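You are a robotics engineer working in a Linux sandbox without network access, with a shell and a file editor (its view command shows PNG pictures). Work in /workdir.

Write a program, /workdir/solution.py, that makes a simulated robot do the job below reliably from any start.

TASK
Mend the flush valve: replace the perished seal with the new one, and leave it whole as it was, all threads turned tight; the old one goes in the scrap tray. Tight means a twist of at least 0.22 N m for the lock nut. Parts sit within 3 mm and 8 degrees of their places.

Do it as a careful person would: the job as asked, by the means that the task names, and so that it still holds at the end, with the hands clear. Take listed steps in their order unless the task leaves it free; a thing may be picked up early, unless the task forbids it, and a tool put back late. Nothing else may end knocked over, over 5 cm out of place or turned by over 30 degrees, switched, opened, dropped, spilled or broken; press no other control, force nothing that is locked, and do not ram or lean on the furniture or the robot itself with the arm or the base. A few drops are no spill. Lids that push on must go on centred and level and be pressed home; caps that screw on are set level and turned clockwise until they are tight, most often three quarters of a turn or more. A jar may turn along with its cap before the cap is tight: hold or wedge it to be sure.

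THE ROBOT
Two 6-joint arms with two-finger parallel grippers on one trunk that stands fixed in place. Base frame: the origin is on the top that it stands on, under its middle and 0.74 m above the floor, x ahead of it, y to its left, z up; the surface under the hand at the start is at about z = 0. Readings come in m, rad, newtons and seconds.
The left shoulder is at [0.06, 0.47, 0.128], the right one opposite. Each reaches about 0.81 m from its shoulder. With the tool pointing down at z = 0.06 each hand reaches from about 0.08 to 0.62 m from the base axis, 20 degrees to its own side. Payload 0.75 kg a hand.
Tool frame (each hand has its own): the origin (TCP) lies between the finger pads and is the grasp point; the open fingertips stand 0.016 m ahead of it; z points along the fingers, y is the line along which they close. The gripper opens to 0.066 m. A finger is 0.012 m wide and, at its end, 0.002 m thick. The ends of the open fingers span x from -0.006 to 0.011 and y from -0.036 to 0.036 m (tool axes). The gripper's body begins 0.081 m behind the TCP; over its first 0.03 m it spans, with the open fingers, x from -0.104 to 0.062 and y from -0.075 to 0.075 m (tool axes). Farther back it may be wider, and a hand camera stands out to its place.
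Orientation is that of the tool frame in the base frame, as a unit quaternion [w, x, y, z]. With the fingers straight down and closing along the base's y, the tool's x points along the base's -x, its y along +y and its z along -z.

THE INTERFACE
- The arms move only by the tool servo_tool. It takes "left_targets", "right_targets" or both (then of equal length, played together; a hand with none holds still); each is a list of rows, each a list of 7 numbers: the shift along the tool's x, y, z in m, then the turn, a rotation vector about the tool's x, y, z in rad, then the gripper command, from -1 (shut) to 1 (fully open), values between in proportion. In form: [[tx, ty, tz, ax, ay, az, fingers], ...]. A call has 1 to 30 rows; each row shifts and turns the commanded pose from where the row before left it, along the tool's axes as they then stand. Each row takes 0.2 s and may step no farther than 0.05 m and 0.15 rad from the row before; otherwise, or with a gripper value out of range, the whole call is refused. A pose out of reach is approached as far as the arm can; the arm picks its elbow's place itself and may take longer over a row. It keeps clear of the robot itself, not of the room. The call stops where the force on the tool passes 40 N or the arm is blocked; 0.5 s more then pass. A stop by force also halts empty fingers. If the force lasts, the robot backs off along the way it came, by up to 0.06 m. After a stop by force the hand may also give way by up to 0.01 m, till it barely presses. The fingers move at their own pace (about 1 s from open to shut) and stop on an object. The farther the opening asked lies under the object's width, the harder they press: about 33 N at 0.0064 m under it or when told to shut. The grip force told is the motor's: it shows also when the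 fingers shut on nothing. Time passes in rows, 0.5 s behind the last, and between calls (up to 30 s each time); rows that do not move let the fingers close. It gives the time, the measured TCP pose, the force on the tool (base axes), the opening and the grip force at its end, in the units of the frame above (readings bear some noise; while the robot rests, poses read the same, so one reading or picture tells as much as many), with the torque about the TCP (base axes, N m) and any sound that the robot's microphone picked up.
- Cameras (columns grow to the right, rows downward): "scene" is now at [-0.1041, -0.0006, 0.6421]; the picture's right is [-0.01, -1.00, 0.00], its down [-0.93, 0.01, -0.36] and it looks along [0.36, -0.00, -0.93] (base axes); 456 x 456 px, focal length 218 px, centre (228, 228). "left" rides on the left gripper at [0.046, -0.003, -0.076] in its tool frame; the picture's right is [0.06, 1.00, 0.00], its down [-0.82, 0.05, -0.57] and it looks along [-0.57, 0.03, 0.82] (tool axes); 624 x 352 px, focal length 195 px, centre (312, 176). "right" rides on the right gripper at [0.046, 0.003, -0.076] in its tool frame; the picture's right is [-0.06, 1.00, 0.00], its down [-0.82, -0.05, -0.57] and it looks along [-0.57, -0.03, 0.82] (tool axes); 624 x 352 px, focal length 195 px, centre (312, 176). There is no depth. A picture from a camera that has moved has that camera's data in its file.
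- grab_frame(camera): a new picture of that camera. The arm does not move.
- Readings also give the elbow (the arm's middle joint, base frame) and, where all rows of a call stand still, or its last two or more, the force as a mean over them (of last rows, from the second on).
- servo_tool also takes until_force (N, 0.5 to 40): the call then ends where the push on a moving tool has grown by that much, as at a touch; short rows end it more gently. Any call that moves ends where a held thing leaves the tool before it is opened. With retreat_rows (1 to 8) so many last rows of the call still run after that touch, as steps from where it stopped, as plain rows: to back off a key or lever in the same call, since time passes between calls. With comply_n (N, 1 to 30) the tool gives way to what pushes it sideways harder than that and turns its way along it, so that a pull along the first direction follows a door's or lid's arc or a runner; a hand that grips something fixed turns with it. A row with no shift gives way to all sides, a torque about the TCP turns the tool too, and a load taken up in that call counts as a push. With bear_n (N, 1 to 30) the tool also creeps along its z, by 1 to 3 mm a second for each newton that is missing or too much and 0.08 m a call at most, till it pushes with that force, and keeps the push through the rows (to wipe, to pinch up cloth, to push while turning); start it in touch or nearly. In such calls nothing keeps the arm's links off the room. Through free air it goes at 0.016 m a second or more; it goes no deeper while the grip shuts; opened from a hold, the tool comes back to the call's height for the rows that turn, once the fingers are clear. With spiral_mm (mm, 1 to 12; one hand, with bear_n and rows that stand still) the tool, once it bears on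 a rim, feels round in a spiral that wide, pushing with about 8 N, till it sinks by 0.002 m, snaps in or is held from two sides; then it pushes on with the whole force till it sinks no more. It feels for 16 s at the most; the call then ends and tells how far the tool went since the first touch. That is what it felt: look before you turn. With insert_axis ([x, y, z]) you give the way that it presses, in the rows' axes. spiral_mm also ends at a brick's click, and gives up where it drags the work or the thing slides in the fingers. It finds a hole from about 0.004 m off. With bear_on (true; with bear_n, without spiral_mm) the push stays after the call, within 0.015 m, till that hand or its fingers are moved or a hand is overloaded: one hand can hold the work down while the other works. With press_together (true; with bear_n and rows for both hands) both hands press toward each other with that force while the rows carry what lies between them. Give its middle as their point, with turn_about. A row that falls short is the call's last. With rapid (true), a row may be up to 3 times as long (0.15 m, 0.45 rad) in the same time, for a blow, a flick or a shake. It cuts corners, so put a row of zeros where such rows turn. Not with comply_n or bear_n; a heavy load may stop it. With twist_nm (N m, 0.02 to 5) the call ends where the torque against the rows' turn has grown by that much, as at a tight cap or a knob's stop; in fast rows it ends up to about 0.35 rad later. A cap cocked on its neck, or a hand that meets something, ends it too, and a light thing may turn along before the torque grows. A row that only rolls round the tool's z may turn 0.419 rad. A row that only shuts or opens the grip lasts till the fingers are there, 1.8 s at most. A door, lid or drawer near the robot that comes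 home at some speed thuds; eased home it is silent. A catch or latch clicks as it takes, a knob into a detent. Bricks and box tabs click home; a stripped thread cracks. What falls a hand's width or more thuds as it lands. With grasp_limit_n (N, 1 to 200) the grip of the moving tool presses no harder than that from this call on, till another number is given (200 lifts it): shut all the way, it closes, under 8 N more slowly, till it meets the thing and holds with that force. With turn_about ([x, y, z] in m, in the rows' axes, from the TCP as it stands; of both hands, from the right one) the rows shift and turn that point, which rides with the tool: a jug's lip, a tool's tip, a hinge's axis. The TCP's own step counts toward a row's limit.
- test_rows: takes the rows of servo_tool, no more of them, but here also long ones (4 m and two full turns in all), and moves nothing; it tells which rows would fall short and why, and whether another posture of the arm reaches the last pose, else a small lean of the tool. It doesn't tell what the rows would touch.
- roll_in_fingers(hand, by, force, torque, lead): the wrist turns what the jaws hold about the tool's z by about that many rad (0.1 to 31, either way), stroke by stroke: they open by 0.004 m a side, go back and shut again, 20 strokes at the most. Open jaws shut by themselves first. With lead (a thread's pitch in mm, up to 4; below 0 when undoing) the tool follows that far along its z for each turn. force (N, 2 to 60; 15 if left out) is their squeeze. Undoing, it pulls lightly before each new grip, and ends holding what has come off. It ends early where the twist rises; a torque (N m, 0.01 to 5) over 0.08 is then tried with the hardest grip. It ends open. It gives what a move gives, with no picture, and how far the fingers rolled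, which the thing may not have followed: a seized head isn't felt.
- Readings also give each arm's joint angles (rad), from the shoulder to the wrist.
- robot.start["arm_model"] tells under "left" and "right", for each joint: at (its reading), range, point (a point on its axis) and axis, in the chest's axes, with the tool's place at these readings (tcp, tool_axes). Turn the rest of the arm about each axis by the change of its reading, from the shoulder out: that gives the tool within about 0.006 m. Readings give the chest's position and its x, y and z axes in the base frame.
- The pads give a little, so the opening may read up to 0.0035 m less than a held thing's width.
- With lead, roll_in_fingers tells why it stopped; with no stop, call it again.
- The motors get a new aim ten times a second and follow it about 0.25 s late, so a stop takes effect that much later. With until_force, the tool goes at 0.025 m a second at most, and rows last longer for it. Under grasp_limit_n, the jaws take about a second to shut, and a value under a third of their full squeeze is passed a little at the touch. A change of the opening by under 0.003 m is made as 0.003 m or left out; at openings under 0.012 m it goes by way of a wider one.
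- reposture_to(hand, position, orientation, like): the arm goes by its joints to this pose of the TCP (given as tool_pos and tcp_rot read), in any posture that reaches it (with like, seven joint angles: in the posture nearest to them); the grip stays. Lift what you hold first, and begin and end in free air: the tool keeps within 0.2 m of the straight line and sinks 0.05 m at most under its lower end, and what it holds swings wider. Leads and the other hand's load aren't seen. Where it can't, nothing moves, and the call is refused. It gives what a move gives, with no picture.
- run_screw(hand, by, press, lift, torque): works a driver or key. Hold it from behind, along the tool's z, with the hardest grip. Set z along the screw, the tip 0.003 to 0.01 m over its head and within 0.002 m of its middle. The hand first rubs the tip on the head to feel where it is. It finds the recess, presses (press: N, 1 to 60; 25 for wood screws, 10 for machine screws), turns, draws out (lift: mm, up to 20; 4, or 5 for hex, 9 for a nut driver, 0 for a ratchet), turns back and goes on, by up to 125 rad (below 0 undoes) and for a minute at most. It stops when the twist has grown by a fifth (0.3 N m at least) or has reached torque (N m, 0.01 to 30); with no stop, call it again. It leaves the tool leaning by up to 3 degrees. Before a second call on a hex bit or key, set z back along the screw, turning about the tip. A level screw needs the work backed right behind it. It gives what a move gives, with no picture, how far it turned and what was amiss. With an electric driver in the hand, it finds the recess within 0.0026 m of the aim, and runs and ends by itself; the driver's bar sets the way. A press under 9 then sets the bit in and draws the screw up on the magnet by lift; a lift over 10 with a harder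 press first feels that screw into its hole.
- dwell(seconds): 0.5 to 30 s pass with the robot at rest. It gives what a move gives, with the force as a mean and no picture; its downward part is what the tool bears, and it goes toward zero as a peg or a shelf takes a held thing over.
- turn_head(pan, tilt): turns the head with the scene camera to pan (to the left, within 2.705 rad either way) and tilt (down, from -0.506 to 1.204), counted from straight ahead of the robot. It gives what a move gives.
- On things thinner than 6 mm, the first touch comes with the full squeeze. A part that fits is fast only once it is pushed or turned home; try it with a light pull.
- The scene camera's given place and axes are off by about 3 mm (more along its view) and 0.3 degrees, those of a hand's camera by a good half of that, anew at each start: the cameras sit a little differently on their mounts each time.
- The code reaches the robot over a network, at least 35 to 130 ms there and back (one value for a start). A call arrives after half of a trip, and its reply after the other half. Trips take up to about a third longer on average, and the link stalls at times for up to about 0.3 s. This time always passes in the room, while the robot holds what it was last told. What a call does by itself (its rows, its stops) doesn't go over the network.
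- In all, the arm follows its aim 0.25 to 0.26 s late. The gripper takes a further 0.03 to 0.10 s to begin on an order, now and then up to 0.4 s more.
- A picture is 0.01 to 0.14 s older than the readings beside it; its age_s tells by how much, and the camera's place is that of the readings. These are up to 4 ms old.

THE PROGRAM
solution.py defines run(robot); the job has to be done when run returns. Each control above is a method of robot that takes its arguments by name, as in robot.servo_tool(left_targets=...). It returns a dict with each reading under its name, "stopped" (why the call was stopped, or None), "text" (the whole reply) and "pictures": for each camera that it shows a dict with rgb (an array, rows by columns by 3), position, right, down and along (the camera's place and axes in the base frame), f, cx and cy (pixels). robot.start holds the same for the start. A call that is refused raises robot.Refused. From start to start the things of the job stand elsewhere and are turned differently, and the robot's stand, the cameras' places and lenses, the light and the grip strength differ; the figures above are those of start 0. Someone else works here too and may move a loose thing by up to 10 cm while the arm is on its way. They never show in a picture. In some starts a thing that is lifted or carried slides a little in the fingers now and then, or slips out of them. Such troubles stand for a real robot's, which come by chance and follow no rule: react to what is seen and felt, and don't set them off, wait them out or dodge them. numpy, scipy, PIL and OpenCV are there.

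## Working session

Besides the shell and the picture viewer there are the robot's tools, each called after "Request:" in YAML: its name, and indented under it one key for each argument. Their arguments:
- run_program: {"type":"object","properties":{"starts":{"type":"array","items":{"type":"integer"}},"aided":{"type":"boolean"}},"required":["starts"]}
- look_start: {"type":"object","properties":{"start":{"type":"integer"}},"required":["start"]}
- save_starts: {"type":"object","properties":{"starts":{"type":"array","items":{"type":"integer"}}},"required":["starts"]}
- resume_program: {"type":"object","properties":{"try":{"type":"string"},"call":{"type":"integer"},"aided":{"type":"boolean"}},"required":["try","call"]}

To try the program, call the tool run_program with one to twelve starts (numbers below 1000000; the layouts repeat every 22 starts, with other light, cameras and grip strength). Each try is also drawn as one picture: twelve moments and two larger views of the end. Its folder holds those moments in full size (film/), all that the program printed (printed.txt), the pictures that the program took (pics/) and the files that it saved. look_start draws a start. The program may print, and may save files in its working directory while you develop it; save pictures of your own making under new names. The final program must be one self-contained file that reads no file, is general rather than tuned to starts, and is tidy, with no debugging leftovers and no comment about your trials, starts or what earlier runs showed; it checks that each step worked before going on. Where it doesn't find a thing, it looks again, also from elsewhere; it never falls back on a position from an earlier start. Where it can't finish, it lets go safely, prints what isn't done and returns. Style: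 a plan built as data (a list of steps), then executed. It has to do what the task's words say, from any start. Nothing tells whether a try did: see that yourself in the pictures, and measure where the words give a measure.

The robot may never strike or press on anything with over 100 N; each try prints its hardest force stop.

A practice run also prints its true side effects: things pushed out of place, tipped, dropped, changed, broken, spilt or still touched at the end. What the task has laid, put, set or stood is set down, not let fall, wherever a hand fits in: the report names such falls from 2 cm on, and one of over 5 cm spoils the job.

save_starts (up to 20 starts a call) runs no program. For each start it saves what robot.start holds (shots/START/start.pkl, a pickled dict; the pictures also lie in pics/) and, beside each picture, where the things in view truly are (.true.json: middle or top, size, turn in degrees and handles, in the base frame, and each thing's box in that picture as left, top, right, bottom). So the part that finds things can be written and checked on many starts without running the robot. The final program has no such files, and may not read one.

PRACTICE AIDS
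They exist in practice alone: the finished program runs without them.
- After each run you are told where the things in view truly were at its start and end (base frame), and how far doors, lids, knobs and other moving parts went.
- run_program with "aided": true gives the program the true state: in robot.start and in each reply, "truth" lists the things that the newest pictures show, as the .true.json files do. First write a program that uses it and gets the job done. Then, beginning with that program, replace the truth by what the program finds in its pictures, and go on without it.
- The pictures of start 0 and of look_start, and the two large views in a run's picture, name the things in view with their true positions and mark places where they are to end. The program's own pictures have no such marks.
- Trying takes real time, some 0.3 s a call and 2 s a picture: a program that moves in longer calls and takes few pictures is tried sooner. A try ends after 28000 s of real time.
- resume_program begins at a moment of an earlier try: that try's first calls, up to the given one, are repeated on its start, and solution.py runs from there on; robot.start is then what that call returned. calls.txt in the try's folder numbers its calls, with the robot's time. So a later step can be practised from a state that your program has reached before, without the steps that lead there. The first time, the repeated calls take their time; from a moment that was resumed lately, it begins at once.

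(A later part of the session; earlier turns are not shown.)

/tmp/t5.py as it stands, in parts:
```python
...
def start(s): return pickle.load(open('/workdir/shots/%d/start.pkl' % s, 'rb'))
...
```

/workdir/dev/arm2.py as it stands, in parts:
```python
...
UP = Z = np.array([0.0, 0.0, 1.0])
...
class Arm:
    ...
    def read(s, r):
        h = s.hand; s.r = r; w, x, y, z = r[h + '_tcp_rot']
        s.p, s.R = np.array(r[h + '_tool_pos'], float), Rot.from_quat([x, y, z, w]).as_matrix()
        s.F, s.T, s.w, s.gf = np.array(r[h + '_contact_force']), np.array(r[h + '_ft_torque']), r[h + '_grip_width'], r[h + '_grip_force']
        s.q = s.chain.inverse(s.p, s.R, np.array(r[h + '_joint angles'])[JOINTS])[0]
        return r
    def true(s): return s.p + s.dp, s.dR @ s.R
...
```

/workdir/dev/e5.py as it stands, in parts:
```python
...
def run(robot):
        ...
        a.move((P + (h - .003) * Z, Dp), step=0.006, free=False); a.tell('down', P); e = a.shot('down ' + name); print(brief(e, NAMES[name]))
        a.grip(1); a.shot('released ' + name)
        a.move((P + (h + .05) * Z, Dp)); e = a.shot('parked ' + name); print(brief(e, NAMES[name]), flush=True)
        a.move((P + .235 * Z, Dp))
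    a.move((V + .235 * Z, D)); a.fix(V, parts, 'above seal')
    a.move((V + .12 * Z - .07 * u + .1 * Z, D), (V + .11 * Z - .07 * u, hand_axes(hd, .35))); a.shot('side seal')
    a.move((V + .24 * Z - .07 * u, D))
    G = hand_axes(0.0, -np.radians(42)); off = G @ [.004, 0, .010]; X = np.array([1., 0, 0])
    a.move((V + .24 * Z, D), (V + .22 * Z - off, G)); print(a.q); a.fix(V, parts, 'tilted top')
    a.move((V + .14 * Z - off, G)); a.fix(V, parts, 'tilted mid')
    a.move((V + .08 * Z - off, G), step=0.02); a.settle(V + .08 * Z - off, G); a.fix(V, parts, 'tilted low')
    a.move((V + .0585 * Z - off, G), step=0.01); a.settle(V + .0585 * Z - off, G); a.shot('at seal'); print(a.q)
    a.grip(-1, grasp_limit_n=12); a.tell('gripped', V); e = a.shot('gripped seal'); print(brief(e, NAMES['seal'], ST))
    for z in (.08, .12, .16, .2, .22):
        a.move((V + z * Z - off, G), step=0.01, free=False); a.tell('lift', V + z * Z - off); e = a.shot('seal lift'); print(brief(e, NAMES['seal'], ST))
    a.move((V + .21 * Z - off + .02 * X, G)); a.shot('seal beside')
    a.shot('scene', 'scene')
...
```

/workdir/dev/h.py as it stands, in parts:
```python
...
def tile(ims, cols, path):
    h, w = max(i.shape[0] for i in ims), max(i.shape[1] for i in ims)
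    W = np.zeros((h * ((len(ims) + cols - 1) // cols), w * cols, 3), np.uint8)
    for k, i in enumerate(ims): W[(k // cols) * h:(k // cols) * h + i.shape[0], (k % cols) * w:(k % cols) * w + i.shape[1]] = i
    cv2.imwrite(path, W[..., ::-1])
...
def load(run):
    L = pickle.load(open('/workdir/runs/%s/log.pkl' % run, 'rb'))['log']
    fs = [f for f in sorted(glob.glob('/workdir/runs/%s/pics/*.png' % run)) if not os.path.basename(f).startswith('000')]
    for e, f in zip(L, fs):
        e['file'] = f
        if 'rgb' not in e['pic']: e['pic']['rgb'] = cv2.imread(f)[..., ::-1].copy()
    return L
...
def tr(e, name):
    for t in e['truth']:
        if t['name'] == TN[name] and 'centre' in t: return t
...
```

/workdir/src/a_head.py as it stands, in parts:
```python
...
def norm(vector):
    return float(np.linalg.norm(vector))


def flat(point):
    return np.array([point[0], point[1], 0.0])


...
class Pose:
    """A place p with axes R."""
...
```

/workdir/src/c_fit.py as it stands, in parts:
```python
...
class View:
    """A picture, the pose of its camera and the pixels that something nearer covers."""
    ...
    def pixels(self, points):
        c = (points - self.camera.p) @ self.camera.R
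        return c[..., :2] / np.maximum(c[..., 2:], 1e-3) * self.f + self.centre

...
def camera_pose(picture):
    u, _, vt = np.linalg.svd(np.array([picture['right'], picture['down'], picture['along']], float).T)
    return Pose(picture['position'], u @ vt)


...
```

View /tmp/m1.png

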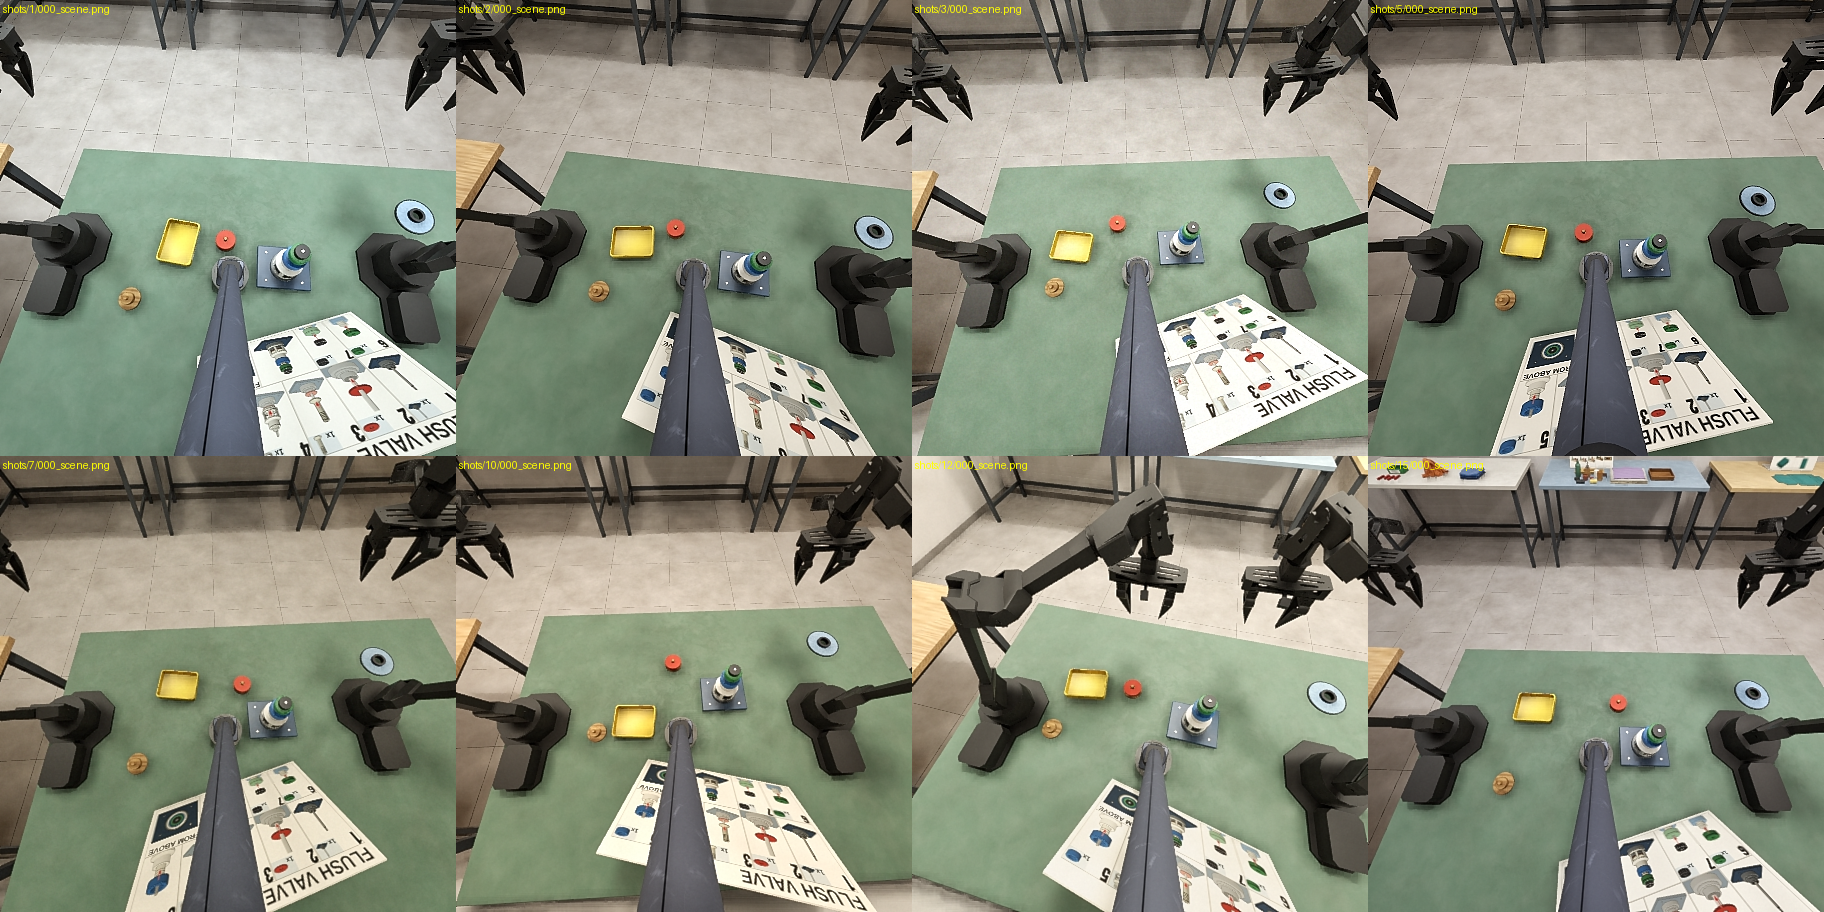

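```bash
cd /workdir; cat > /tmp/lay.py <<'E'
import json,glob,pickle,numpy as np
np.set_printoptions(precision=3,suppress=True,linewidth=200)
for s in range(23):
    T={}
    for f in glob.glob('/workdir/shots/%d/**/*.true.json'%s,recursive=True):
        d=json.load(open(f))
        for t in (d if isinstance(d,list) else d.get('things',d)):
            if 'centre' in t or 'top' in t or 1: T.setdefault(t['name'],t)
    st=pickle.load(open('/workdir/shots/%d/start.pkl'%s,'rb'))
    def g(n):
        if n not in T: return None
        for k in ('centre','top','middle'):
            if k in T[n]: return np.array(T[n][k])[:2]
    print(s,'V',g('lock nut'),'seal',g('new seal'),'tray',g('scrap tray'),g('goal of perished seal'),T.get('scrap tray',{}).get('yaw'),'R',np.array(st['right_tool_pos']),'L',np.array(st['left_tool_pos']))
    if s==0: T0=T
for t in T0.values(): print(json.dumps(t))
print(st['arm_model'])
print({k:v for k,v in st.items() if k not in('pictures','arm_model')})
E
python3 /tmp/lay.py; head -c 1500 alltruth.txt
```

```text
0 V [ 0.035 -0.15 ] seal [ 0.182 -0.066] tray [0.173 0.067] None 74.0 R [ 0.292 -0.301  0.353] L [0.3   0.469 0.324]
1 V [ 0.035 -0.15 ] seal [0.102 0.02 ] tray [0.088 0.157] None -7.0 R [ 0.268 -0.322  0.366] L [0.3   0.469 0.324]
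2 V [ 0.035 -0.15 ] seal [0.144 0.075] tray [0.082 0.203] None 99.0 R [ 0.264 -0.325  0.344] L [0.301 0.471 0.34 ]
3 V [ 0.085 -0.15 ] seal [0.179 0.066] tray [0.103 0.221] None 81.0 R [ 0.373 -0.399  0.298] L [0.396 0.471 0.291]
4 V [ 0.035 -0.15 ] seal [ 0.172 -0.077] tray [0.179 0.132] None 71.0 R [ 0.369 -0.421  0.298] L [0.397 0.469 0.292]
5 V [ 0.035 -0.15 ] seal [0.119 0.038] tray [0.096 0.227] None 81.0 R [ 0.254 -0.395  0.352] L [0.3   0.469 0.324]
6 V [ 0.035 -0.15 ] seal [0.154 0.037] tray [0.073 0.169] None 91.0 R [ 0.298 -0.403  0.299] L [0.396 0.469 0.292]
7 V [ 0.035 -0.15 ] seal [ 0.156 -0.064] tray [0.166 0.156] None 82.0 R [ 0.252 -0.335  0.36 ] L [0.3   0.471 0.324]
8 V [ 0.035 -0.15 ] seal [ 0.165 -0.026] tray [0.074 0.212] None 82.0 R [ 0.294 -0.355  0.327] L [0.3   0.47  0.324]
9 V [ 0.035 -0.15 ] seal [ 0.173 -0.045] tray [0.172 0.156] None 94.0 R [ 0.262 -0.327  0.34 ] L [0.3   0.471 0.335]
10 V [ 0.135 -0.15 ] seal [0.259 0.019] tray [0.049 0.148] None 87.0 R [ 0.333 -0.349  0.299] L [0.396 0.47  0.292]
11 V [ 0.035 -0.15 ] seal [0.107 0.032] tray [0.122 0.198] None 100.0 R [ 0.367 -0.426  0.299] L [0.396 0.47  0.291]
12 V [ 0.135 -0.1  ] seal [0.205 0.111] tray [0.188 0.266] None 100.0 R [ 0.31  -0.17   0.297] L [0.274 0.091 0.297]
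13 V [ 0.135 -0.15 ] seal [ 0.174 -0.017] tray [0.122 0.173] None 85.0 R [ 0.349 -0.428  0.299] L [0.396 0.472 0.292]
14 V [ 0.035 -0.15 ] seal [0.14  0.015] tray [0.144 0.216] None 93.0 R [ 0.284 -0.438  0.368] L [0.3   0.47  0.324]
15 V [ 0.035 -0.15 ] seal [ 0.177 -0.074] tray [0.156 0.214] None 88.0 R [ 0.31  -0.372  0.339] L [0.3   0.47  0.334]
16 V [ 0.035 -0.15 ] seal [ 0.171 -0.062] tray [0.095 0.199] None 94.0 R [ 0.306 -0.449  0.338] L [0.3   0.47  0.333]
17 V [ 0.135 -0.15 ] seal [0.156 0.051] tray [0.187 0.199] None 80.0 R [ 0.299 -0.294  0.348] L [0.301 0.469 0.344]
18 V [ 0.035 -0.15 ] seal [ 0.189 -0.081] tray [0.091 0.19 ] None 78.0 R [ 0.318 -0.451  0.299] L [0.396 0.469 0.292]
19 V [ 0.135 -0.15 ] seal [ 0.111 -0.011] tray [0.251 0.178] None 93.0 R [ 0.285 -0.388  0.339] L [0.3   0.47  0.335]
20 V [ 0.135 -0.1  ] seal [0.11  0.129] tray [0.207 0.271] None 92.0 R [ 0.265 -0.114  0.297] L [0.259 0.13  0.325]
21 V [ 0.135 -0.15 ] seal [ 0.239 -0.019] tray [0.213 0.214] None 80.0 R [ 0.312 -0.279  0.337] L [0.3   0.469 0.331]
22 V [ 0.035 -0.15 ] seal [ 0.182 -0.066] tray [0.173 0.067] None 74.0 R [ 0.319 -0.352  0.299] L [0.396 0.469 0.292]
{"name": "new seal", "centre": [0.182, -0.066, 0.026], "size": [0.058, 0.058, 0.004], "yaw": 61.0, "tilt": 0, "foot_top_z": [0.024, 0.029], "box": [238, 206, 257, 223]}
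{"name": "valve cage", "centre": [0.035, -0.15, 0.074], "size": [0.071, 0.071, 0.08], "yaw": 90.0, "tilt": 0, "foot_top_z": [0.034, 0.114], "box": [267, 243, 297, 272]}
{"name": "half-flush float", "centre": [0.035, -0.15, 0.126], "size": [0.056, 0.056, 0.024], "yaw": 90.0, "tilt": 0, "foot_top_z": [0.114, 0.138], "box": [276, 239, 301, 263]}
{"name": "valve head", "centre": [0.035, -0.15, 0.163], "size": [0.046, 0.046, 0.02], "yaw": 90.0, "tilt": 0, "foot_top_z": [0.153, 0.173], "box": [281, 236, 304, 258]}
{"name": "lock nut", "centre": [0.035, -0.15, 0.18], "size": [0.032, 0.032, 0.014], "yaw": 90.0, "tilt": 0, "foot_top_z": [0.173, 0.187], "box": [286, 237, 303, 252]}
{"name": "scrap tray", "top": [0.173, 0.067, 0.003], "size": [0.118, 0.088], "yaw": 74.0}
{"name": "seal peg", "centre": [0.182, -0.066, 0.018], "size": [0.06, 0.06, 0.036], "yaw": 61.0, "tilt": 0, "foot_top_z": [0.0, 0.036], "box": [238, 211, 257, 226]}
{"name": "flush valve stand", "centre": [0.035, -0.15, 0.094], "size": [0.15, 0.12, 0.188], "yaw": 90.0, "tilt": 0, "foot_top_z": [0.0, 0.188], "box": [252, 242, 307, 283]}
{"name": "filter mat", "centre": [0.23, -0.57, 0.008], "size": [0.12, 0.12, 0.016], "yaw": 93.0, "tilt": 0, "foot_top_z": [0.0, 0.016], "box": [380, 187, 419, 220]}
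{'left': {'at': [0.00471, -0.04241, 0.00017, 1.40848, -0.0007, 1.79629, 0.00314], 'range': [[-3.05433, 3.05433], [-1.81514, 1.22173], [0.0, 0.0], [0.03491, 3.10669], [-3.05433, 3.05433], [-1.8326, 2.19911], [-3.05433, 3.05433]], 'point': [[0.06, 0.47, -0.048], [0.06, 0.47, 0.0], [0.06, 0.47, 0.0], [0.1068, 0.4698, 0.3023], [0.3026, 0.4689, 0.343], [0.4005, 0.4684, 0.3633], [0.3983, 0.4685, 0.2586]], 'axis': [[0.0, 0.0, -1.0], [0.0047, 1.0, 0.0], [0.0, 0.0, 0.0], [0.0047, 1.0, 0.0], [-0.9791, 0.0046, -0.2033], [0.0045, 1.0, 0.0007], [0.0208, -0.0008, 0.9998]], 'slides': [False, False, False, False, False, False, False], 'tcp': [0.3964, 0.4686, 0.1636], 'tool_axes': [[-0.9998, 0.0005, 0.02], [0.0005, 1.0, 0.0008], [-0.02, 0.0008, -0.9998]]}, 'right': {'at': [0.42656, -0.21502, 0.0, 1.56731, -0.00052, 1.80624, 0.42429], 'range': [[-3.05433, 3.05433], [-1.81514, 1.22173], [0.0, 0.0], [0.03491, 3.10669], [-3.05433, 3.05433], [-1.8326, 2.19911], [-3.05433, 3.05433]], 'point': [[0.06, -0.47, -0.048], [0.06, -0.47, 0.0], [0.06, -0.47, 0.0], [0.0547, -0.4724, 0.3058], [0.2324, -0.3916, 0.3492], [0.3213, -0.3512, 0.3708], [0.3197, -0.352, 0.2661]], 'axis': [[0.0, 0.0, 1.0], [-0.4138, 0.9104, 0.0], [0.0, 0.0, 0.0], [-0.4138, 0.9104, 0.0], [0.8887, 0.404, 0.2167], [-0.4137, 0.9104, -0.0006], [-0.0153, -0.0076, -0.9999]], 'slides': [False, False, False, False, False, False, False], 'tcp': [0.3183, -0.3527, 0.1711], 'tool_axes': [[-0.9999, -0.0014, 0.0145], [-0.0015, 1.0, -0.0076], [-0.0145, -0.0076, -0.9999]]}}
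{'stopped': None, 'text': 'time_s: 0.0\nleft_tool_pos: [0.3963, 0.4687, 0.2917]\nleft_tcp_rot: [-0.01, 0.0, 1.0, 0.0]\nleft_contact_force: [0.0, 0.3, -0.1]\nleft_ft_torque: [-0.03, 0.0, -0.01]\nleft_grip_width: 0.066\nleft_grip_force: 0.0\nleft_joint angles: [0.005, -0.042, 0.0, 1.408, 0.0, 1.796, 0.003]\nleft_elbow: [0.107, 0.47, 0.4298]\nright_tool_pos: [0.3186, -0.3525, 0.299]\nright_tcp_rot: [-0.007, -0.001, 1.0, -0.003]\nright_contact_force: [0.5, -0.2, -0.1]\nright_ft_torque: [0.02, 0.02, 0.0]\nright_grip_width: 0.066\nright_grip_force: 0.1\nright_joint angles: [0.426, -0.215, 0.0, 1.567, 0.0, 1.806, 0.424]\nright_elbow: [0.0551, -0.472, 0.4339]\nchest position: [0.0, 0.0001, 0.1281]\nchest axes: [[1.0, 0.0004, 0.0], [-0.0004, 1.0, 0.0], [0.0, 0.0, 1.0]]\nhead pan, tilt: [-0.278, 1.07]', 'time_s': 0.0, 'left_tool_pos': [0.3963, 0.4687, 0.2917], 'left_tcp_rot': [-0.01, 0.0, 1.0, 0.0], 'left_contact_force': [0.0, 0.3, -0.1], 'left_ft_torque': [-0.03, 0.0, -0.01], 'left_grip_width': 0.066, 'left_grip_force': 0.0, 'left_joint angles': [0.005, -0.042, 0.0, 1.408, 0.0, 1.796, 0.003], 'left_elbow': [0.107, 0.47, 0.4298], 'right_tool_pos': [0.3186, -0.3525, 0.299], 'right_tcp_rot': [-0.007, -0.001, 1.0, -0.003], 'right_contact_force': [0.5, -0.2, -0.1], 'right_ft_torque': [0.02, 0.02, 0.0], 'right_grip_width': 0.066, 'right_grip_force': 0.1, 'right_joint angles': [0.426, -0.215, 0.0, 1.567, 0.0, 1.806, 0.424], 'right_elbow': [0.0551, -0.472, 0.4339], 'chest position': [0.0, 0.0001, 0.1281], 'chest axes': [[1.0, 0.0004, 0.0], [-0.0004, 1.0, 0.0], [0.0, 0.0, 1.0]], 'head pan, tilt': [-0.278, 1.07]}
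0 L [0.2999, 0.4693, 0.3236] R [0.2918, -0.3008, 0.3528] [-0.01, 1.201] [-0.104 -0.001  0.642] 218.2 194.9 [0.06, -0.47, 0.0]
     new seal [0.182, -0.066, 0.026] [0.058, 0.058, 0.004] 61.0 [0.024, 0.029]
     valve cage [0.035, -0.15, 0.074] [0.071, 0.071, 0.08] 90.0 [0.034, 0.114]
     half-flush float [0.035, -0.15, 0.126] [0.056, 0.056, 0.024] 90.0 [0.114, 0.138]
     valve head [0.035, -0.15, 0.163] [0.046, 0.046, 0.02] 90.0 [0.153, 0.173]
     lock nut [0.035, -0.15, 0.18] [0.032, 0.032, 0.014] 90.0 [0.173, 0.187]
     scrap tray [0.173, 0.067, 0.003] [0.118, 0.088] 74.0 None
     seal peg [0.182, -0.066, 0.018] [0.06, 0.06, 0.036] 61.0 [0.0, 0.036]
     flush valve stand [0.035, -0.15, 0.094] [0.15, 0.12, 0.188] 90.0 [0.0, 0.188]
     filter mat [0.23, -0.57, 0.008] [0.12, 0.12, 0.016] 93.0 [0.0, 0.016]
1 L [0.3001, 0.4692, 0.3241] R [0.2684, -0.3216, 0.3657] [0.066, 1.201] [-0.104  0.004  0.642] 220.4 194.9 [0.06, -0.47, 0.0]
     new seal [0.102, 0.02, 0.026] [0.058, 0.058, 0.004] 104.0 [0.024, 0.029]
     valve cage [0.035, -0.15, 0.074] [0.071, 0.071, 0.08] 90.0 [0.034, 0.114]
     half-flush float [0.035, -0.15, 0.126] [0.056, 0.056, 0.024] 90.0 [0.114, 0.138]
     valve head [0.035, -0.15, 0.163] [0.046, 0.046, 0.02] 90.0 [0.153, 0.173]
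     lock nut [0.035, -0.15, 0.18] [0.032, 0.032, 0.014] 90.0 [0.173, 0.187]
     scrap tray [0.088, 0.157, 0.003] [0.118, 0.088] -7.0 None
     filter mat [0.23, -0.57, 0.008] [0.12, 0.12, 0.016] 93.0 [0.0, 0.016]
2 L [0.3006, 0.
```

```bash
cd /workdir; head -c 5000 runs/009_start0/printed.txt; ls runs/009_start0 runs/009_start0/film; grep -h "turned" runs/009_start{3,10,12}/printed.txt | cut -c1-90 | head -60; cat /tmp/t2.py | head -50
```

```text
mount [ 0.0446  0.0016 -0.0763] 0.9791666666666666
fix dp [-2.5  1.7 -2.6] dR [ 0.12  0.51 -0.58] in 0.98 tcp [ -3.    1.9 229.5]
  settle [ 1.  -0.6 -0.4] [ 1.  -0.6 -1.3] [ 0.4  1.6 -0.1] [ 2.  -2.5 -0.6]
at nut dp [-3.   0.8 -1.9] dR [0.28 0.06 0.39] in 0.95 tcp [  1.5  -3.4 191.1]
  settle [ 1.5 -3.4  0.1] [-1.5  1.6  0.8] [ 1.8 -1.9 -1. ] [-1.3  0.3 -2.3]
gripped t=11 tcp [ -0.3   0.5 188.8] F [-0.5  5.6  1.6] T [-0.19 -0.38  0.12] w 0.0309 gf 33.2 []
  settle [-1.2  1.3 -2.1] [-0.5 -1.   0.3]
turned 0.92 rise 0.7 F [ -0.9  -4.2 -16.7] w 0.03 z 194.3 k nut [  35 -152  182] y65 t1 | stand [  35 -151   95] y90 t1
  settle [0.8 0.  2.6] [ 0.7  1.2 -1. ]
turned 1.85 rise 1.5 F [  0.2  -2.7 -16.5] w 0.03 z 192.0 k nut [  35 -154  183] y36 t1 | stand [  35 -152   95] y90 t1
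  settle [-0.7  0.3 -3.6] [-0.2 -0.8  1.6]
turned 2.77 rise 0.4 F [ -2.2  -1.2 -10.1] w 0.03 z 197.3 k nut [  35 -152  184] y7 t0 | stand [  35 -151   95] y91 t0
  settle [ 1.7 -0.1  3.4] [ 1.4  0.7 -1.4]
turned 3.69 rise 1.2 F [ -0.4  -2.9 -16.7] w 0.03 z 194.1 k nut [  34 -154  186] y-23 t1 | stand [  34 -152   95] y91 t1
  settle [-0.8  0.5 -4.2] [-0.2 -1.2  0.8]
turned 4.62 rise 0.8 F [ -2.6  -4.3 -12.2] w 0.03 z 199.3 k nut [  34 -152  186] y-53 t0 | stand [  34 -152   95] y91 t1
  settle [0.9 0.1 3. ] [-1.   0.8 -0.7]
turned 5.54 rise 1.4 F [  1.3  -6.2 -16.1] w 0.03 z 197.0 k nut [  34 -154  188] y-83 t1 | stand [  34 -152   95] y91 t1
  settle [-1.9  0.2 -2.4] [-0.3 -0.6  1. ]
turned 6.46 rise 4.1 F [-2.7  0.8 -3.4] w 0.03 z 204.8 k nut [  35 -151  193] y-112 t4 | stand [  34 -151   94] y91 t0
lifted t=87 tcp [  1.4   0.  220.2] F [ 0.6 -5.8 -3.4] T [0.09 0.   0.03] w 0.03 gf 32.9 []
k nut [  36 -150  208] y-112 t4 |  head [  34 -151  163] y91 t0 | float [  34 -151  126] y91 t0 |  cage [  34 -151   74] y91 t0 | stand [  34 -151   94] y91 t0
k nut [ 204 -298   23] y35 t1
down t=96 tcp [-2.3  2.6 17.9] F [-3.6 -3.7 24.7] T [-0.19  0.23 -0.04] w 0.03 gf 33.1 []
k nut [ 205 -298    7] y36 t0
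k nut [ 205 -298    7] y36 t0
above head dp [-2.8  1.9 -2.1] dR [ 0.45 -0.05 -0.23] in 0.98 tcp [  2.7   2.  231.7]
  settle [-2.9  1.7  0.2] [ 2.3 -0.2 -1.3] [-2.4  1.4  1.6] [ 1.7 -2.  -0.8]
at head dp [-2.   1.5 -1.7] dR [ 0.4  -0.08 -0.49] in 0.91 tcp [  2.5  -2.4 172.6]
  settle [ 2.5 -2.4 -0.4] [-1.6  2.7 -0.6] [ 1.9 -1.2  0.3] [-1.9  0.  -1.1]
gripped t=113 tcp [ -1.4  -0.5 171.4] F [ 0.9  4.5 -0.8] T [ 0.15 -0.05 -0.09] w 0.0447 gf 33.0 []
turned 0.00 rise 6.1 F [-0.1  1.4 -4.6] w 0.0447 z 177.5  head [  33 -151  170] y91 t1 | stand [  34 -151   94] y91 t0
lifted t=116 tcp [ -1.8  -0.8 236.2] F [ 0.1  0.6 -3.2] T [ 0.13 -0.06 -0.12] w 0.0447 gf 32.5 []
k nut [ 205 -298    7] y36 t0 |  head [  32 -151  228] y91 t1 | float [  34 -151  126] y91 t0 |  cage [  34 -151   74] y91 t0 |  tube [  34 -151  111] y91 t0 | stand [  34 -151   94] y91 t0
 head [ 280 -298   27] y32 t2
down t=124 tcp [ 0.4  0.2 17.4] F [-0.5 -1.2  7.9] T [-0.09  0.05  0.04] w 0.0447 gf 32.4 []
 head [ 286 -301   10] y33 t0
 head [ 286 -301   10] y33 t0
above float dp [-2.1  1.3 -1.5] dR [ 0.58  0.06 -0.34] in 0.98 tcp [ -1.8  -0.7 231.6]
  settle [-1.1  0.2  0. ] [ 0.5  0.9 -1.1] [-1.5 -1.   2.5] [ 2.6  1.1 -2.5]
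at float dp [-1.2  1.2 -0.9] dR [ 0.37  0.16 -0.44] in 0.91 tcp [  3.5   1.  133.1]
  settle [ 3.5  1.  -1.9] [-2.8 -0.6  2.1] [ 2.6  0.8 -2.2] [-2.6 -0.5  2.1]
gripped t=141 tcp [ -2.2  -0.2 137.6] F [0.8 3.3 0. ] T [-0.15 -0.07  0.08] w 0.0546 gf 32.8 []
turned 0.00 rise 3.7 F [ 0.8  0.5 -3.9] w 0.0546 z 141.3 float [  32 -151  130] y91 t0 |  tube [  33 -151  111] y91 t0 | stand [  34 -151   94] y91 t0
lifted t=144 tcp [ -2.   -0.6 238.5] F [ 0.2  0.9 -3.6] T [ 0.08  0.08 -0.1 ] w 0.0546 gf 32.8 []
k nut [ 205 -298    7] y36 t0 |  head [ 286 -301   10] y33 t0 | float [  32 -151  228] y91 t0 |  cage [  34 -151   74] y91 t0 |  tube [  33 -151  111] y91 t0 | stand [  34 -151   94] y91 t0
float [ 323 -388   26] y12 t1
down t=153 tcp [-0.1  4.  21.8] F [-2.2 -2.1 17. ] T [0.23 0.34 0.1 ] w 0.0546 gf 32.3 []
float [ 326 -387   12] y15 t0
float [ 326 -387   12] y15 t0
above cage dp [-2.8  2.4 -1.4] dR [ 0.38 -0.03 -0.24] in 0.95 tcp [  0.8   0.4 228.2]
  settle [ 2.8  2.2 -0.8] [-0.5 -2.1 -1.2] [-0.1  4.   2.8] [ 1.  -2.8 -0.5]
at cage dp [-1.2  1.1 -2. ] dR [ 0.25  0.37 -0.05] in 0.96 tcp [  2.6  -4.1 115.9]
  settle [ 2.6 -4.1 -1.1] [-0.4  2.7  0.8] [-1.5 -3.  -2.3] [1.5 3.  1.6]
gripped t=169 tcp [  1.3   4.2 120.2] F [-1.6  1.2  0. ] T [-0.05  0.07 -0.07] w 0.0468 gf 33.0 []
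turned 0.00 rise 4.7 F [-1.7  0.6 -4.2] w 0.0468 z 124.9  cage [  36 -152   80] y91 t1 |  tube [  35 -151  111] y91 t0 | stand [  34 -151   94] y91 t0
lifted t=173 tcp [  2.6  -2.1 288.3] F [ 0.6 -4.9 -4.9] T [ 0.08  0.08 -0.03] w 0.0468 gf 32.8 []
k nut [ 205 -298    7] y36 t0 |  head [ 286 -301   10] y33 t0 | float [ 326 -387   12] y15 t0 |  cage [  36 -157  243] y90 t1 | stand [  34 -151   94] y91 t0
 cage [ 228 -399   52] y16 t3
down t=182 tcp [-0.5  4.9 84.4] F [-3.8 -2.  20.9] T [0.03 0.43runs/009_start0:
calls.txt
film
film.png
log.pkl
pics
printed.txt
solution.py

runs/009_start0/film:
00_0s.png
01_19s.png
02_35s.png
03_58s.png
04_75s.png
05_91s.png
06_109s.png
07_131s.png
08_153s.png
09_190s.png
10_228s.png
11_249s.png
turned 0.92 rise 0.4 F [ -0.8  -6.  -16. ] w 0.03 z 192.6 k nut [  86 -151  181] y58 t0 | 
turned 1.85 rise 0.1 F [  1.7   0.2 -15.4] w 0.03 z 192.4 k nut [  86 -151  182] y30 t0 | 
turned 2.77 rise 0.3 F [ -1.4  -3.1 -16.8] w 0.03 z 195.3 k nut [  86 -152  184] y2 t0 | s
turned 3.69 rise 1.1 F [  0.8  -3.4 -17.3] w 0.03 z 195.8 k nut [  88 -153  186] y-29 t1 |
turned 4.62 rise 1.1 F [  1.4  -5.6 -18.8] w 0.03 z 199.2 k nut [  89 -153  186] y-60 t1 |
turned 5.54 rise 1.2 F [  1.6  -2.8 -15.6] w 0.03 z 199.3 k nut [  90 -151  189] y-89 t2 |
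turned 6.46 rise 1.0 F [  1.4   4.  -15.8] w 0.03 z 200.1 k nut [  88 -150  190] y89 t2 | 
turned 7.39 rise 5.5 F [-0.1  0.5 -3.5] w 0.03 z 208.3 k nut [  89 -148  196] y-150 t4 | s
turned 0.00 rise 5.1 F [ 1.6  0.2 -5.3] w 0.0449 z 177.9  head [  90 -146  168] y94 t1 | s
turned 0.00 rise 5.2 F [-0.4  0.9 -5.1] w 0.0545 z 138.8 float [  93 -143  131] y96 t0 |  
turned 0.00 rise 4.2 F [-0.5 -0.6 -5.1] w 0.0458 z 119.0  cage [  92 -145   78] y97 t0 |  
turned 0.00 rise 3.4 F [ 1.9  0.  -6.4] w 0.0257 z 151.8  tube [  91 -145  114] y99 t1 |  
turned 0.92 rise 0.1 F [ -0.3  -0.6 -14.2] w 0.03 z 192.0 k nut [ 135 -150  181] y50 t0 | 
turned 1.85 rise 0.0 F [ -0.5  -5.5 -17. ] w 0.03 z 191.0 k nut [ 131 -155  182] y22 t0 | 
turned 2.77 rise 0.4 F [ -0.3  -1.8 -15.7] w 0.03 z 194.8 k nut [ 130 -156  184] y-8 t0 | 
turned 3.69 rise 0.4 F [ -1.9  -4.3 -15.1] w 0.0296 z 195.6 k nut [ 131 -159  185] y-73 t1
turned 4.62 rise 0.3 F [ -2.8  -3.9 -19.6] w 0.0283 z 201.0 k nut [ 122 -155  187] y-143 t
turned 5.54 rise 1.3 F [ -2.1  -1.5 -16.8] w 0.0286 z 197.8 k nut [ 126 -157  187] y69 t1 
turned 6.46 rise 0.6 F [ -2.5  -6.4 -17.7] w 0.03 z 199.9 k nut [ 128 -154  188] y-155 t1 
turned 7.39 rise 0.3 F [ -3.6  -0.3 -15.7] w 0.03 z 198.9 k nut [ 128 -153  188] y-36 t1 |
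turned 8.31 rise -0.4 F [ -3.9  -9.4 -21.6] w 0.03 z 201.9 k nut [ 137 -157  189] y81 t1 |
turned 9.23 rise 7.5 F [-1.  -1.  -4.3] w 0.03 z 209.4 k nut [ 135 -154  196] y-72 t3 | st
turned 0.00 rise 4.4 F [-0.4  1.1 -4.5] w 0.0439 z 179.6  head [ 134 -153  168] y78 t0 | s
turned 0.00 rise 4.1 F [-0.2 -0.5 -4.5] w 0.0533 z 141.3 float [ 132 -153  131] y78 t0 |  
turned 0.00 rise 3.8 F [ 0.2 -0.5 -5. ] w 0.0456 z 122.2  cage [ 132 -152   78] y80 t0 |  
turned 0.00 rise 6.3 F [ 1.4  0.3 -4.4] w 0.0241 z 155.0  tube [ 133 -153  117] y74 t1 |  
turned 0.92 rise 0.1 F [  0.7  -2.4 -14.2] w 0.0301 z 193.3 k nut [ 135 -100  181] y45 t0 
turned 1.85 rise 1.1 F [ -0.7  -4.6 -16.6] w 0.0301 z 191.6 k nut [ 136 -104  183] y18 t1 
turned 2.77 rise 1.2 F [ -0.4  -7.8 -20.4] w 0.0298 z 196.1 k nut [ 136 -104  184] y-11 t1
turned 3.69 rise 0.7 F [  0.7  -6.3 -15.1] w 0.0298 z 197.3 k nut [ 140 -101  185] y-40 t1
turned 4.62 rise 0.7 F [ -0.2  -7.1 -19.1] w 0.0301 z 196.6 k nut [ 141 -102  187] y-71 t1
turned 5.54 rise 0.6 F [  0.2  -4.  -17. ] w 0.0301 z 200.0 k nut [ 140 -104  187] y172 t1
turned 6.46 rise 0.6 F [  1.2  -4.2 -15.8] w 0.0301 z 199.9 k nut [ 142 -102  188] y47 t0 
turned 7.39 rise 4.5 F [ 1.5 -0.5 -4.5] w 0.0301 z 204.5 k nut [ 143 -101  193] y19 t1 | s
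turned 0.00 rise 4.1 F [-1.4 -2.2 -4.5] w 0.0446 z 177.5  head [ 144 -100  167] y78 t0 | s
turned 0.00 rise 6.3 F [-0.6  0.1 -4.3] w 0.0533 z 139.3 float [ 142 -101  133] y90 t0 |  
turned 0.00 rise 4.5 F [-0.3 -2.  -4.1] w 0.0459 z 123.2  cage [ 142 -102   79] y90 t0 |  
turned 0.00 rise 4.3 F [ 1.3  0.3 -5.5] w 0.0254 z 151.5  tube [ 143 -101  115] y89 t1 |  
exec(open('/tmp/t1.py').read().split("if __name__")[0])
L, F = frames('009_start0'); V = np.array([.035, -.15, 0])
for e in F:
    if e['tag'] not in ('above tube', 'above seal', 'tilted mid', 'tilted low', 'side tube', 'at tube'): continue
    v, fits = fit_frame(e, V); f = fits[-1]
    n, lab, st, cen = cv2.connectedComponentsWithStats((v.lab[..., 0] > 66).astype(np.uint8))
    for k in range(1, n):
        if not 8 < st[k, 4] < 150: continue
        d = v.camera.R @ np.r_[(cen[k] - v.centre) / v.f, 1]; o = v.camera.p
        o, d = f.pose.R.T @ (o - f.pose.p), f.pose.R.T @ d
        P = o + d * (0.012 - o[2]) / d[2]
        if .03 < abs(P[0]) < .06 and .03 < abs(P[1]) < .07: print(e['tag'], P * 1e3, 'r', np.sqrt(st[k, 4] / np.pi) * v.depth(f.pose.carry(P)) / v.f * 1e3)
```

```bash
cd /workdir; cat > /tmp/col.py <<'E'
exec(open('/workdir/dev/h.py').read())
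TOPS={'nut':(.011,.014),'head':(.015,.02),'float':(.021,.024),'cage':(.019,.08),'tube':(.010,.1),'old seal':(.018,.0045),'new seal':(.018,.0045)}
def table_col(rgb):
    hsv=cv2.cvtColor(rgb,cv2.COLOR_RGB2HSV); m=(hsv[...,0]>40)&(hsv[...,0]<90)&(hsv[...,1]>25)&(hsv[...,1]<130)&(hsv[...,2]>50)
    return np.median(rgb[m],0), m.mean()
print('scene')
for s in range(0,40,2):
    st=pickle.load(open('/workdir/shots/%d/start.pkl'%s,'rb')); p=st['pictures']['scene']; v=View(p,camera_pose(p))
    T={t['name']:t for t in json.load(open('/workdir/shots/%d/pics/000_scene.true.json'%s))}
    tc,fr=table_col(p['rgb']); hsv=lambda c: cv2.cvtColor(np.uint8([[c]]),cv2.COLOR_RGB2HSV)[0,0]*[2,1,1]
    def at(P): 
        return np.median([p['rgb'][int(round(y)),int(round(x))] for x,y in v.pixels(np.array(P))],0)
    V=np.array(T['lock nut']['centre'])*[1,1,0]; S=np.array(T['new seal']['centre']); e=flat(v.camera.p-V); e/=norm(e)
    out=dict(table=tc,seal=at(S+arc(.017,.002)[0]),tray=at(np.array(T['scrap tray']['top'])+arc(.02,0)[0]),nut=at(V+arc(.011,.187)[0]),head=at([V+e*.023+UP*.163]),flo=at([V+e*.028+UP*.126]),cage=at([V+e*.024+UP*.098]),plate=at([V+[-.05,y,.014] for y in (-.03,0,.03)]))
    print(s,*['%s %s'%(k,hsv(c)) for k,c in out.items()])
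print('hand')
for run in ('009_start0','009_start3','009_start10','009_start12'):
    L=load(run)
    for e in L:
        if not (e['tag'].startswith('parked') or e['tag'] in('above seal','side seal')): continue
        name=e['tag'][7:] if e['tag'].startswith('parked') else 'old seal'
        t=tr(e,name)
        if t is None: continue
        cam=Pose(e['p']+e['dp'],e['dR']@e['R'])@Pose(e['pc'],e['Rc']); v=View(e['pic'],cam); r,h=TOPS[name]
        P=np.array(t['centre'])*[1,1,0]+arc(r,t['foot_top_z'][1])[0]; uv=v.pixels(P).round().astype(int)
        c=np.median(e['pic']['rgb'][uv[:,1].clip(0,351),uv[:,0].clip(0,623)],0); tc,fr=table_col(e['pic']['rgb'])
        print(run,name,'table',hsv(tc),'part',hsv(c),c)
E
python3 /tmp/col.py
```

```text
sceneTraceback (most recent call last):
  File "/tmp/col.py", line 9, in <module>
    T={t['name']:t for t in json.load(open('/workdir/shots/%d/pics/000_scene.true.json'%s))}
       ~^^^^^^^^
TypeError: string indices must be integers, not 'str'
```

```bash
cd /workdir; cat > /tmp/sh.py <<'E'
exec(open('/workdir/dev/h.py').read())
L=load('009_start0')
ims=[]
for e in L:
    if e['tag'] in('parked nut','parked head','parked float','parked cage','parked tube','above seal','tilted top','tilted low','held cage 0.06','held tube 0.03','held nut 0.03','scene'):
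        im=e['pic']['rgb'].copy(); im=im[:352] if im.shape[0]>352 else im; cv2.putText(im,e['tag'],(4,14),0,.5,(255,255,0),1); ims.append(im)
tile(ims,3,'/tmp/m1.png')
E
python3 /tmp/sh.py
```

```text
(no output)
```

View /tmp/m1.png

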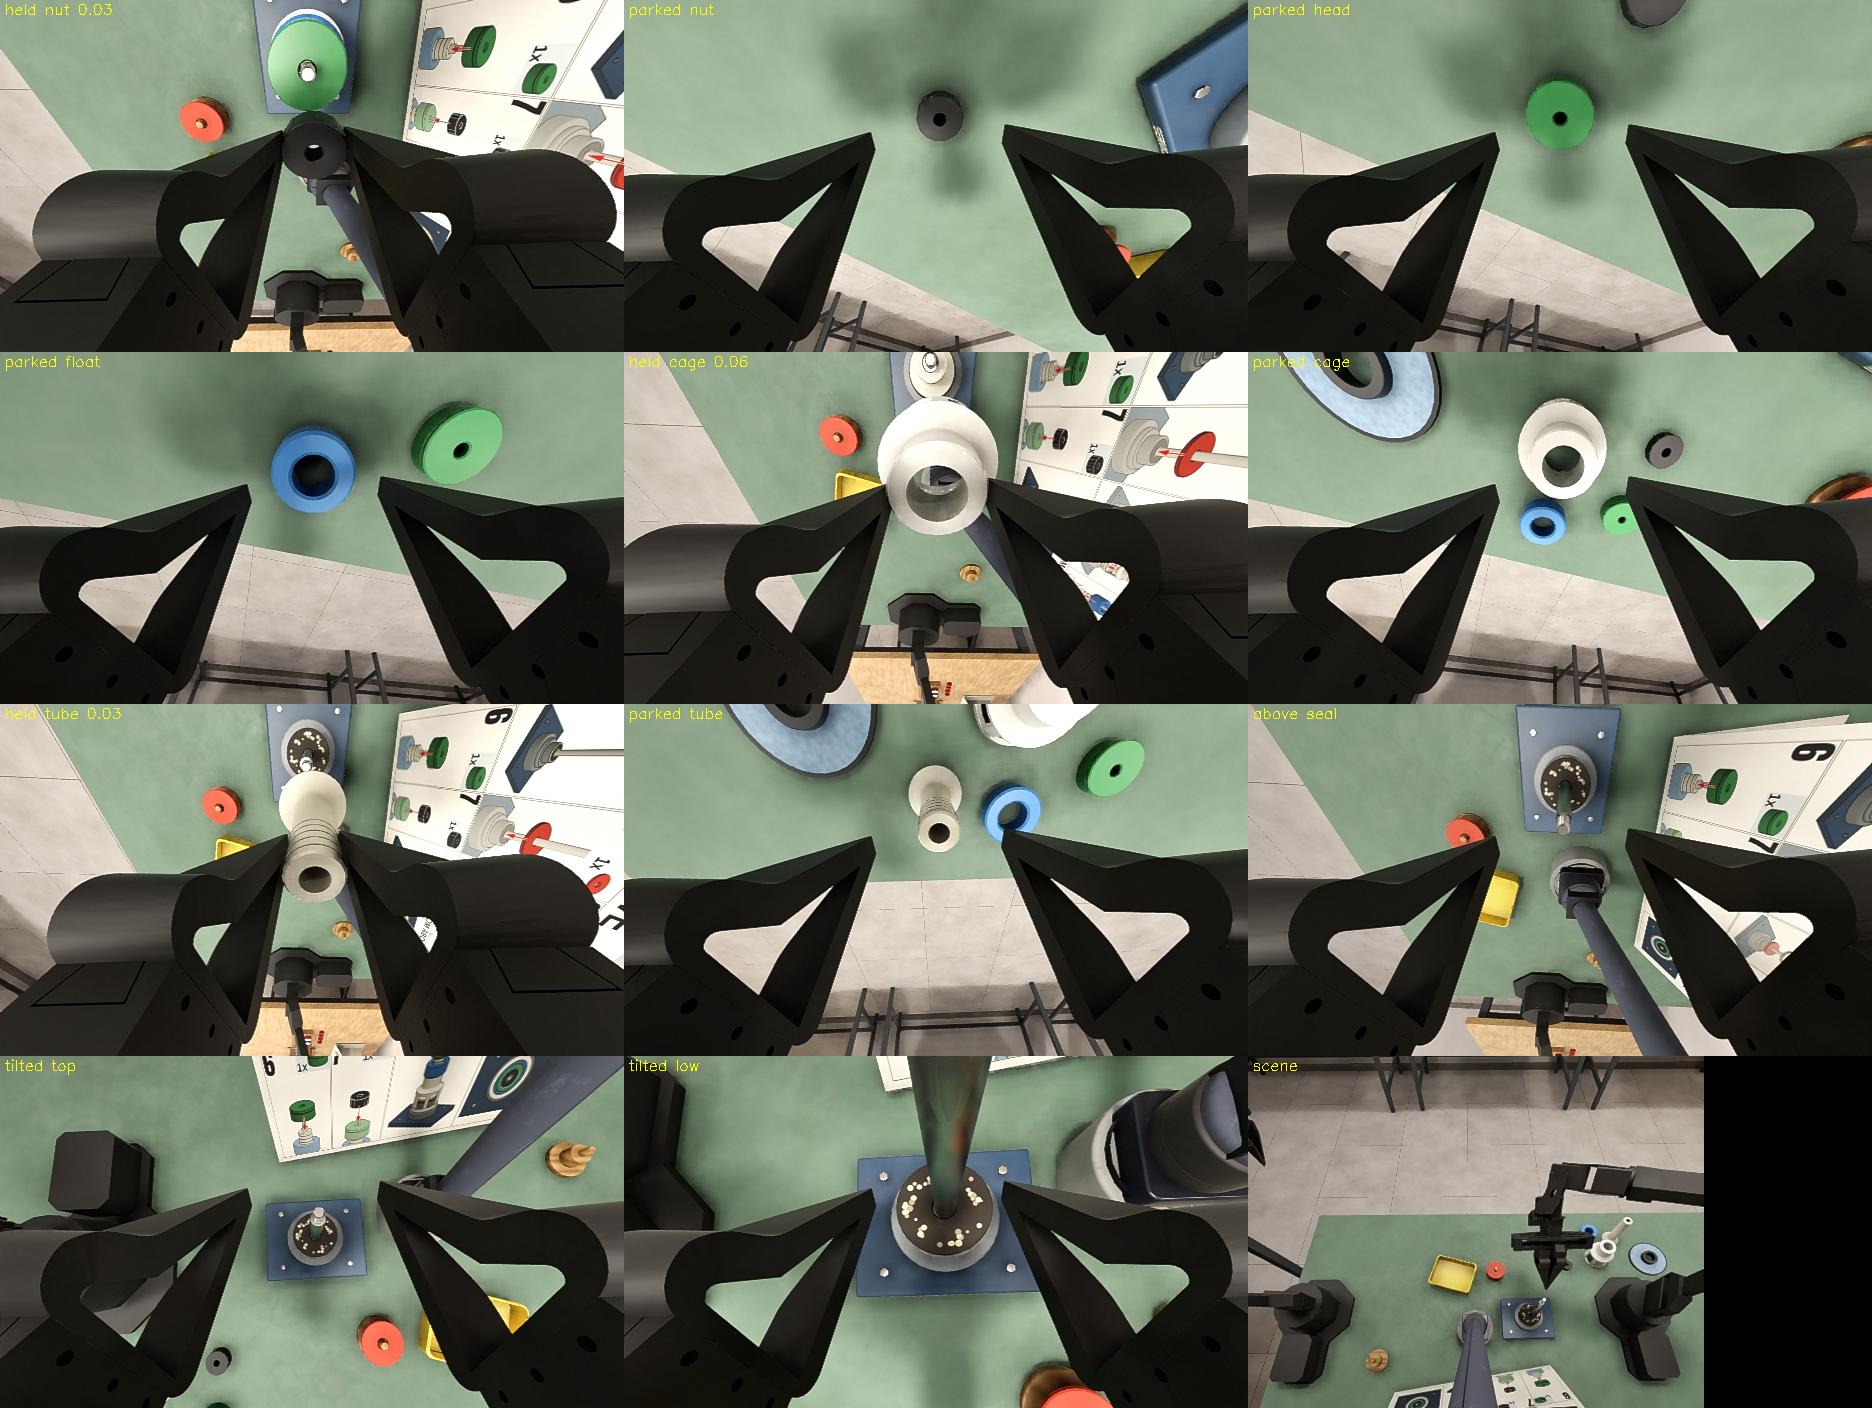

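```bash
cd /workdir; head -c 300 shots/0/pics/000_scene.true.json; sed -i "s|for t in json.load(open('/workdir/shots/%d/pics/000_scene.true.json'%s))}|for t in json.load(open('/workdir/shots/%d/pics/000_scene.true.json'%s))['things']}|" /tmp/col.py; sed -i "s|    V=np.array(T\['lock nut'\]|    if 'scrap tray' not in T: continue\n    V=np.array(T['lock nut']|" /tmp/col.py; python3 /tmp/col.py
```

```text
{"time_s": 0.0, "things": [{"name": "new seal", "centre": [0.182, -0.066, 0.026], "size": [0.058, 0.058, 0.004], "yaw": 61.0, "tilt": 0, "foot_top_z": [0.024, 0.029], "box": [238, 206, 257, 223]}, {"name": "valve cage", "centre": [0.035, -0.15, 0.074], "size": [0.071, 0.071, 0.08], "yaw": 90.0, "tilscene
0 table [106  46 123] seal [ 10 164 216] tray [ 50 128 233] nut [ 34  23 100] head [126 138  83] flo [214 138 111] cage [ 40  11 141] plate [212  62  91]
2 table [112  46 134] seal [ 10 171 222] tray [ 50 142 250] nut [42 19 94] head [172 141  76] flo [208  47 131] cage [ 42  26 166] plate [212  73  77]
4 table [108  42 146] seal [ 10 163 239] tray [ 48 133 255] nut [ 22  20 104] head [136 133  94] flo [212 129 127] cage [214  32 145] plate [214  67 115]
6 table [122  42 151] seal [  8 164 243] tray [ 56 124 255] nut [ 30   5 101] head [134 173  93] flo [212 149 132] cage [ 30   9 167] plate [210  67 126]
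8 table [120  45 177] seal [ 10 154 254] tray [ 60 101 255] nut [ 96  26 126] head [154 145 118] flo [210 119 139] cage [ 78   9 209] plate [208  69 104]
10 table [ 90  59 148] seal [ 10 170 240] tray [ 54 127 255] nut [ 38  42 115] head [116 139 103] flo [210 148 114] cage [ 42  31 187] plate [210  23 113]Traceback (most recent call last):
  File "/tmp/col.py", line 15, in <module>
    out=dict(table=tc,seal=at(S+arc(.017,.002)[0]),tray=at(np.array(T['scrap tray']['top'])+arc(.02,0)[0]),nut=at(V+arc(.011,.187)[0]),head=at([V+e*.023+UP*.163]),flo=at([V+e*.028+UP*.126]),cage=at([V+e*.024+UP*.098]),plate=at([V+[-.05,y,.014] for y in (-.03,0,.03)]))
                                                                    ~~~~~~~~~~~~~~~^^^^^^^
KeyError: 'top'
```

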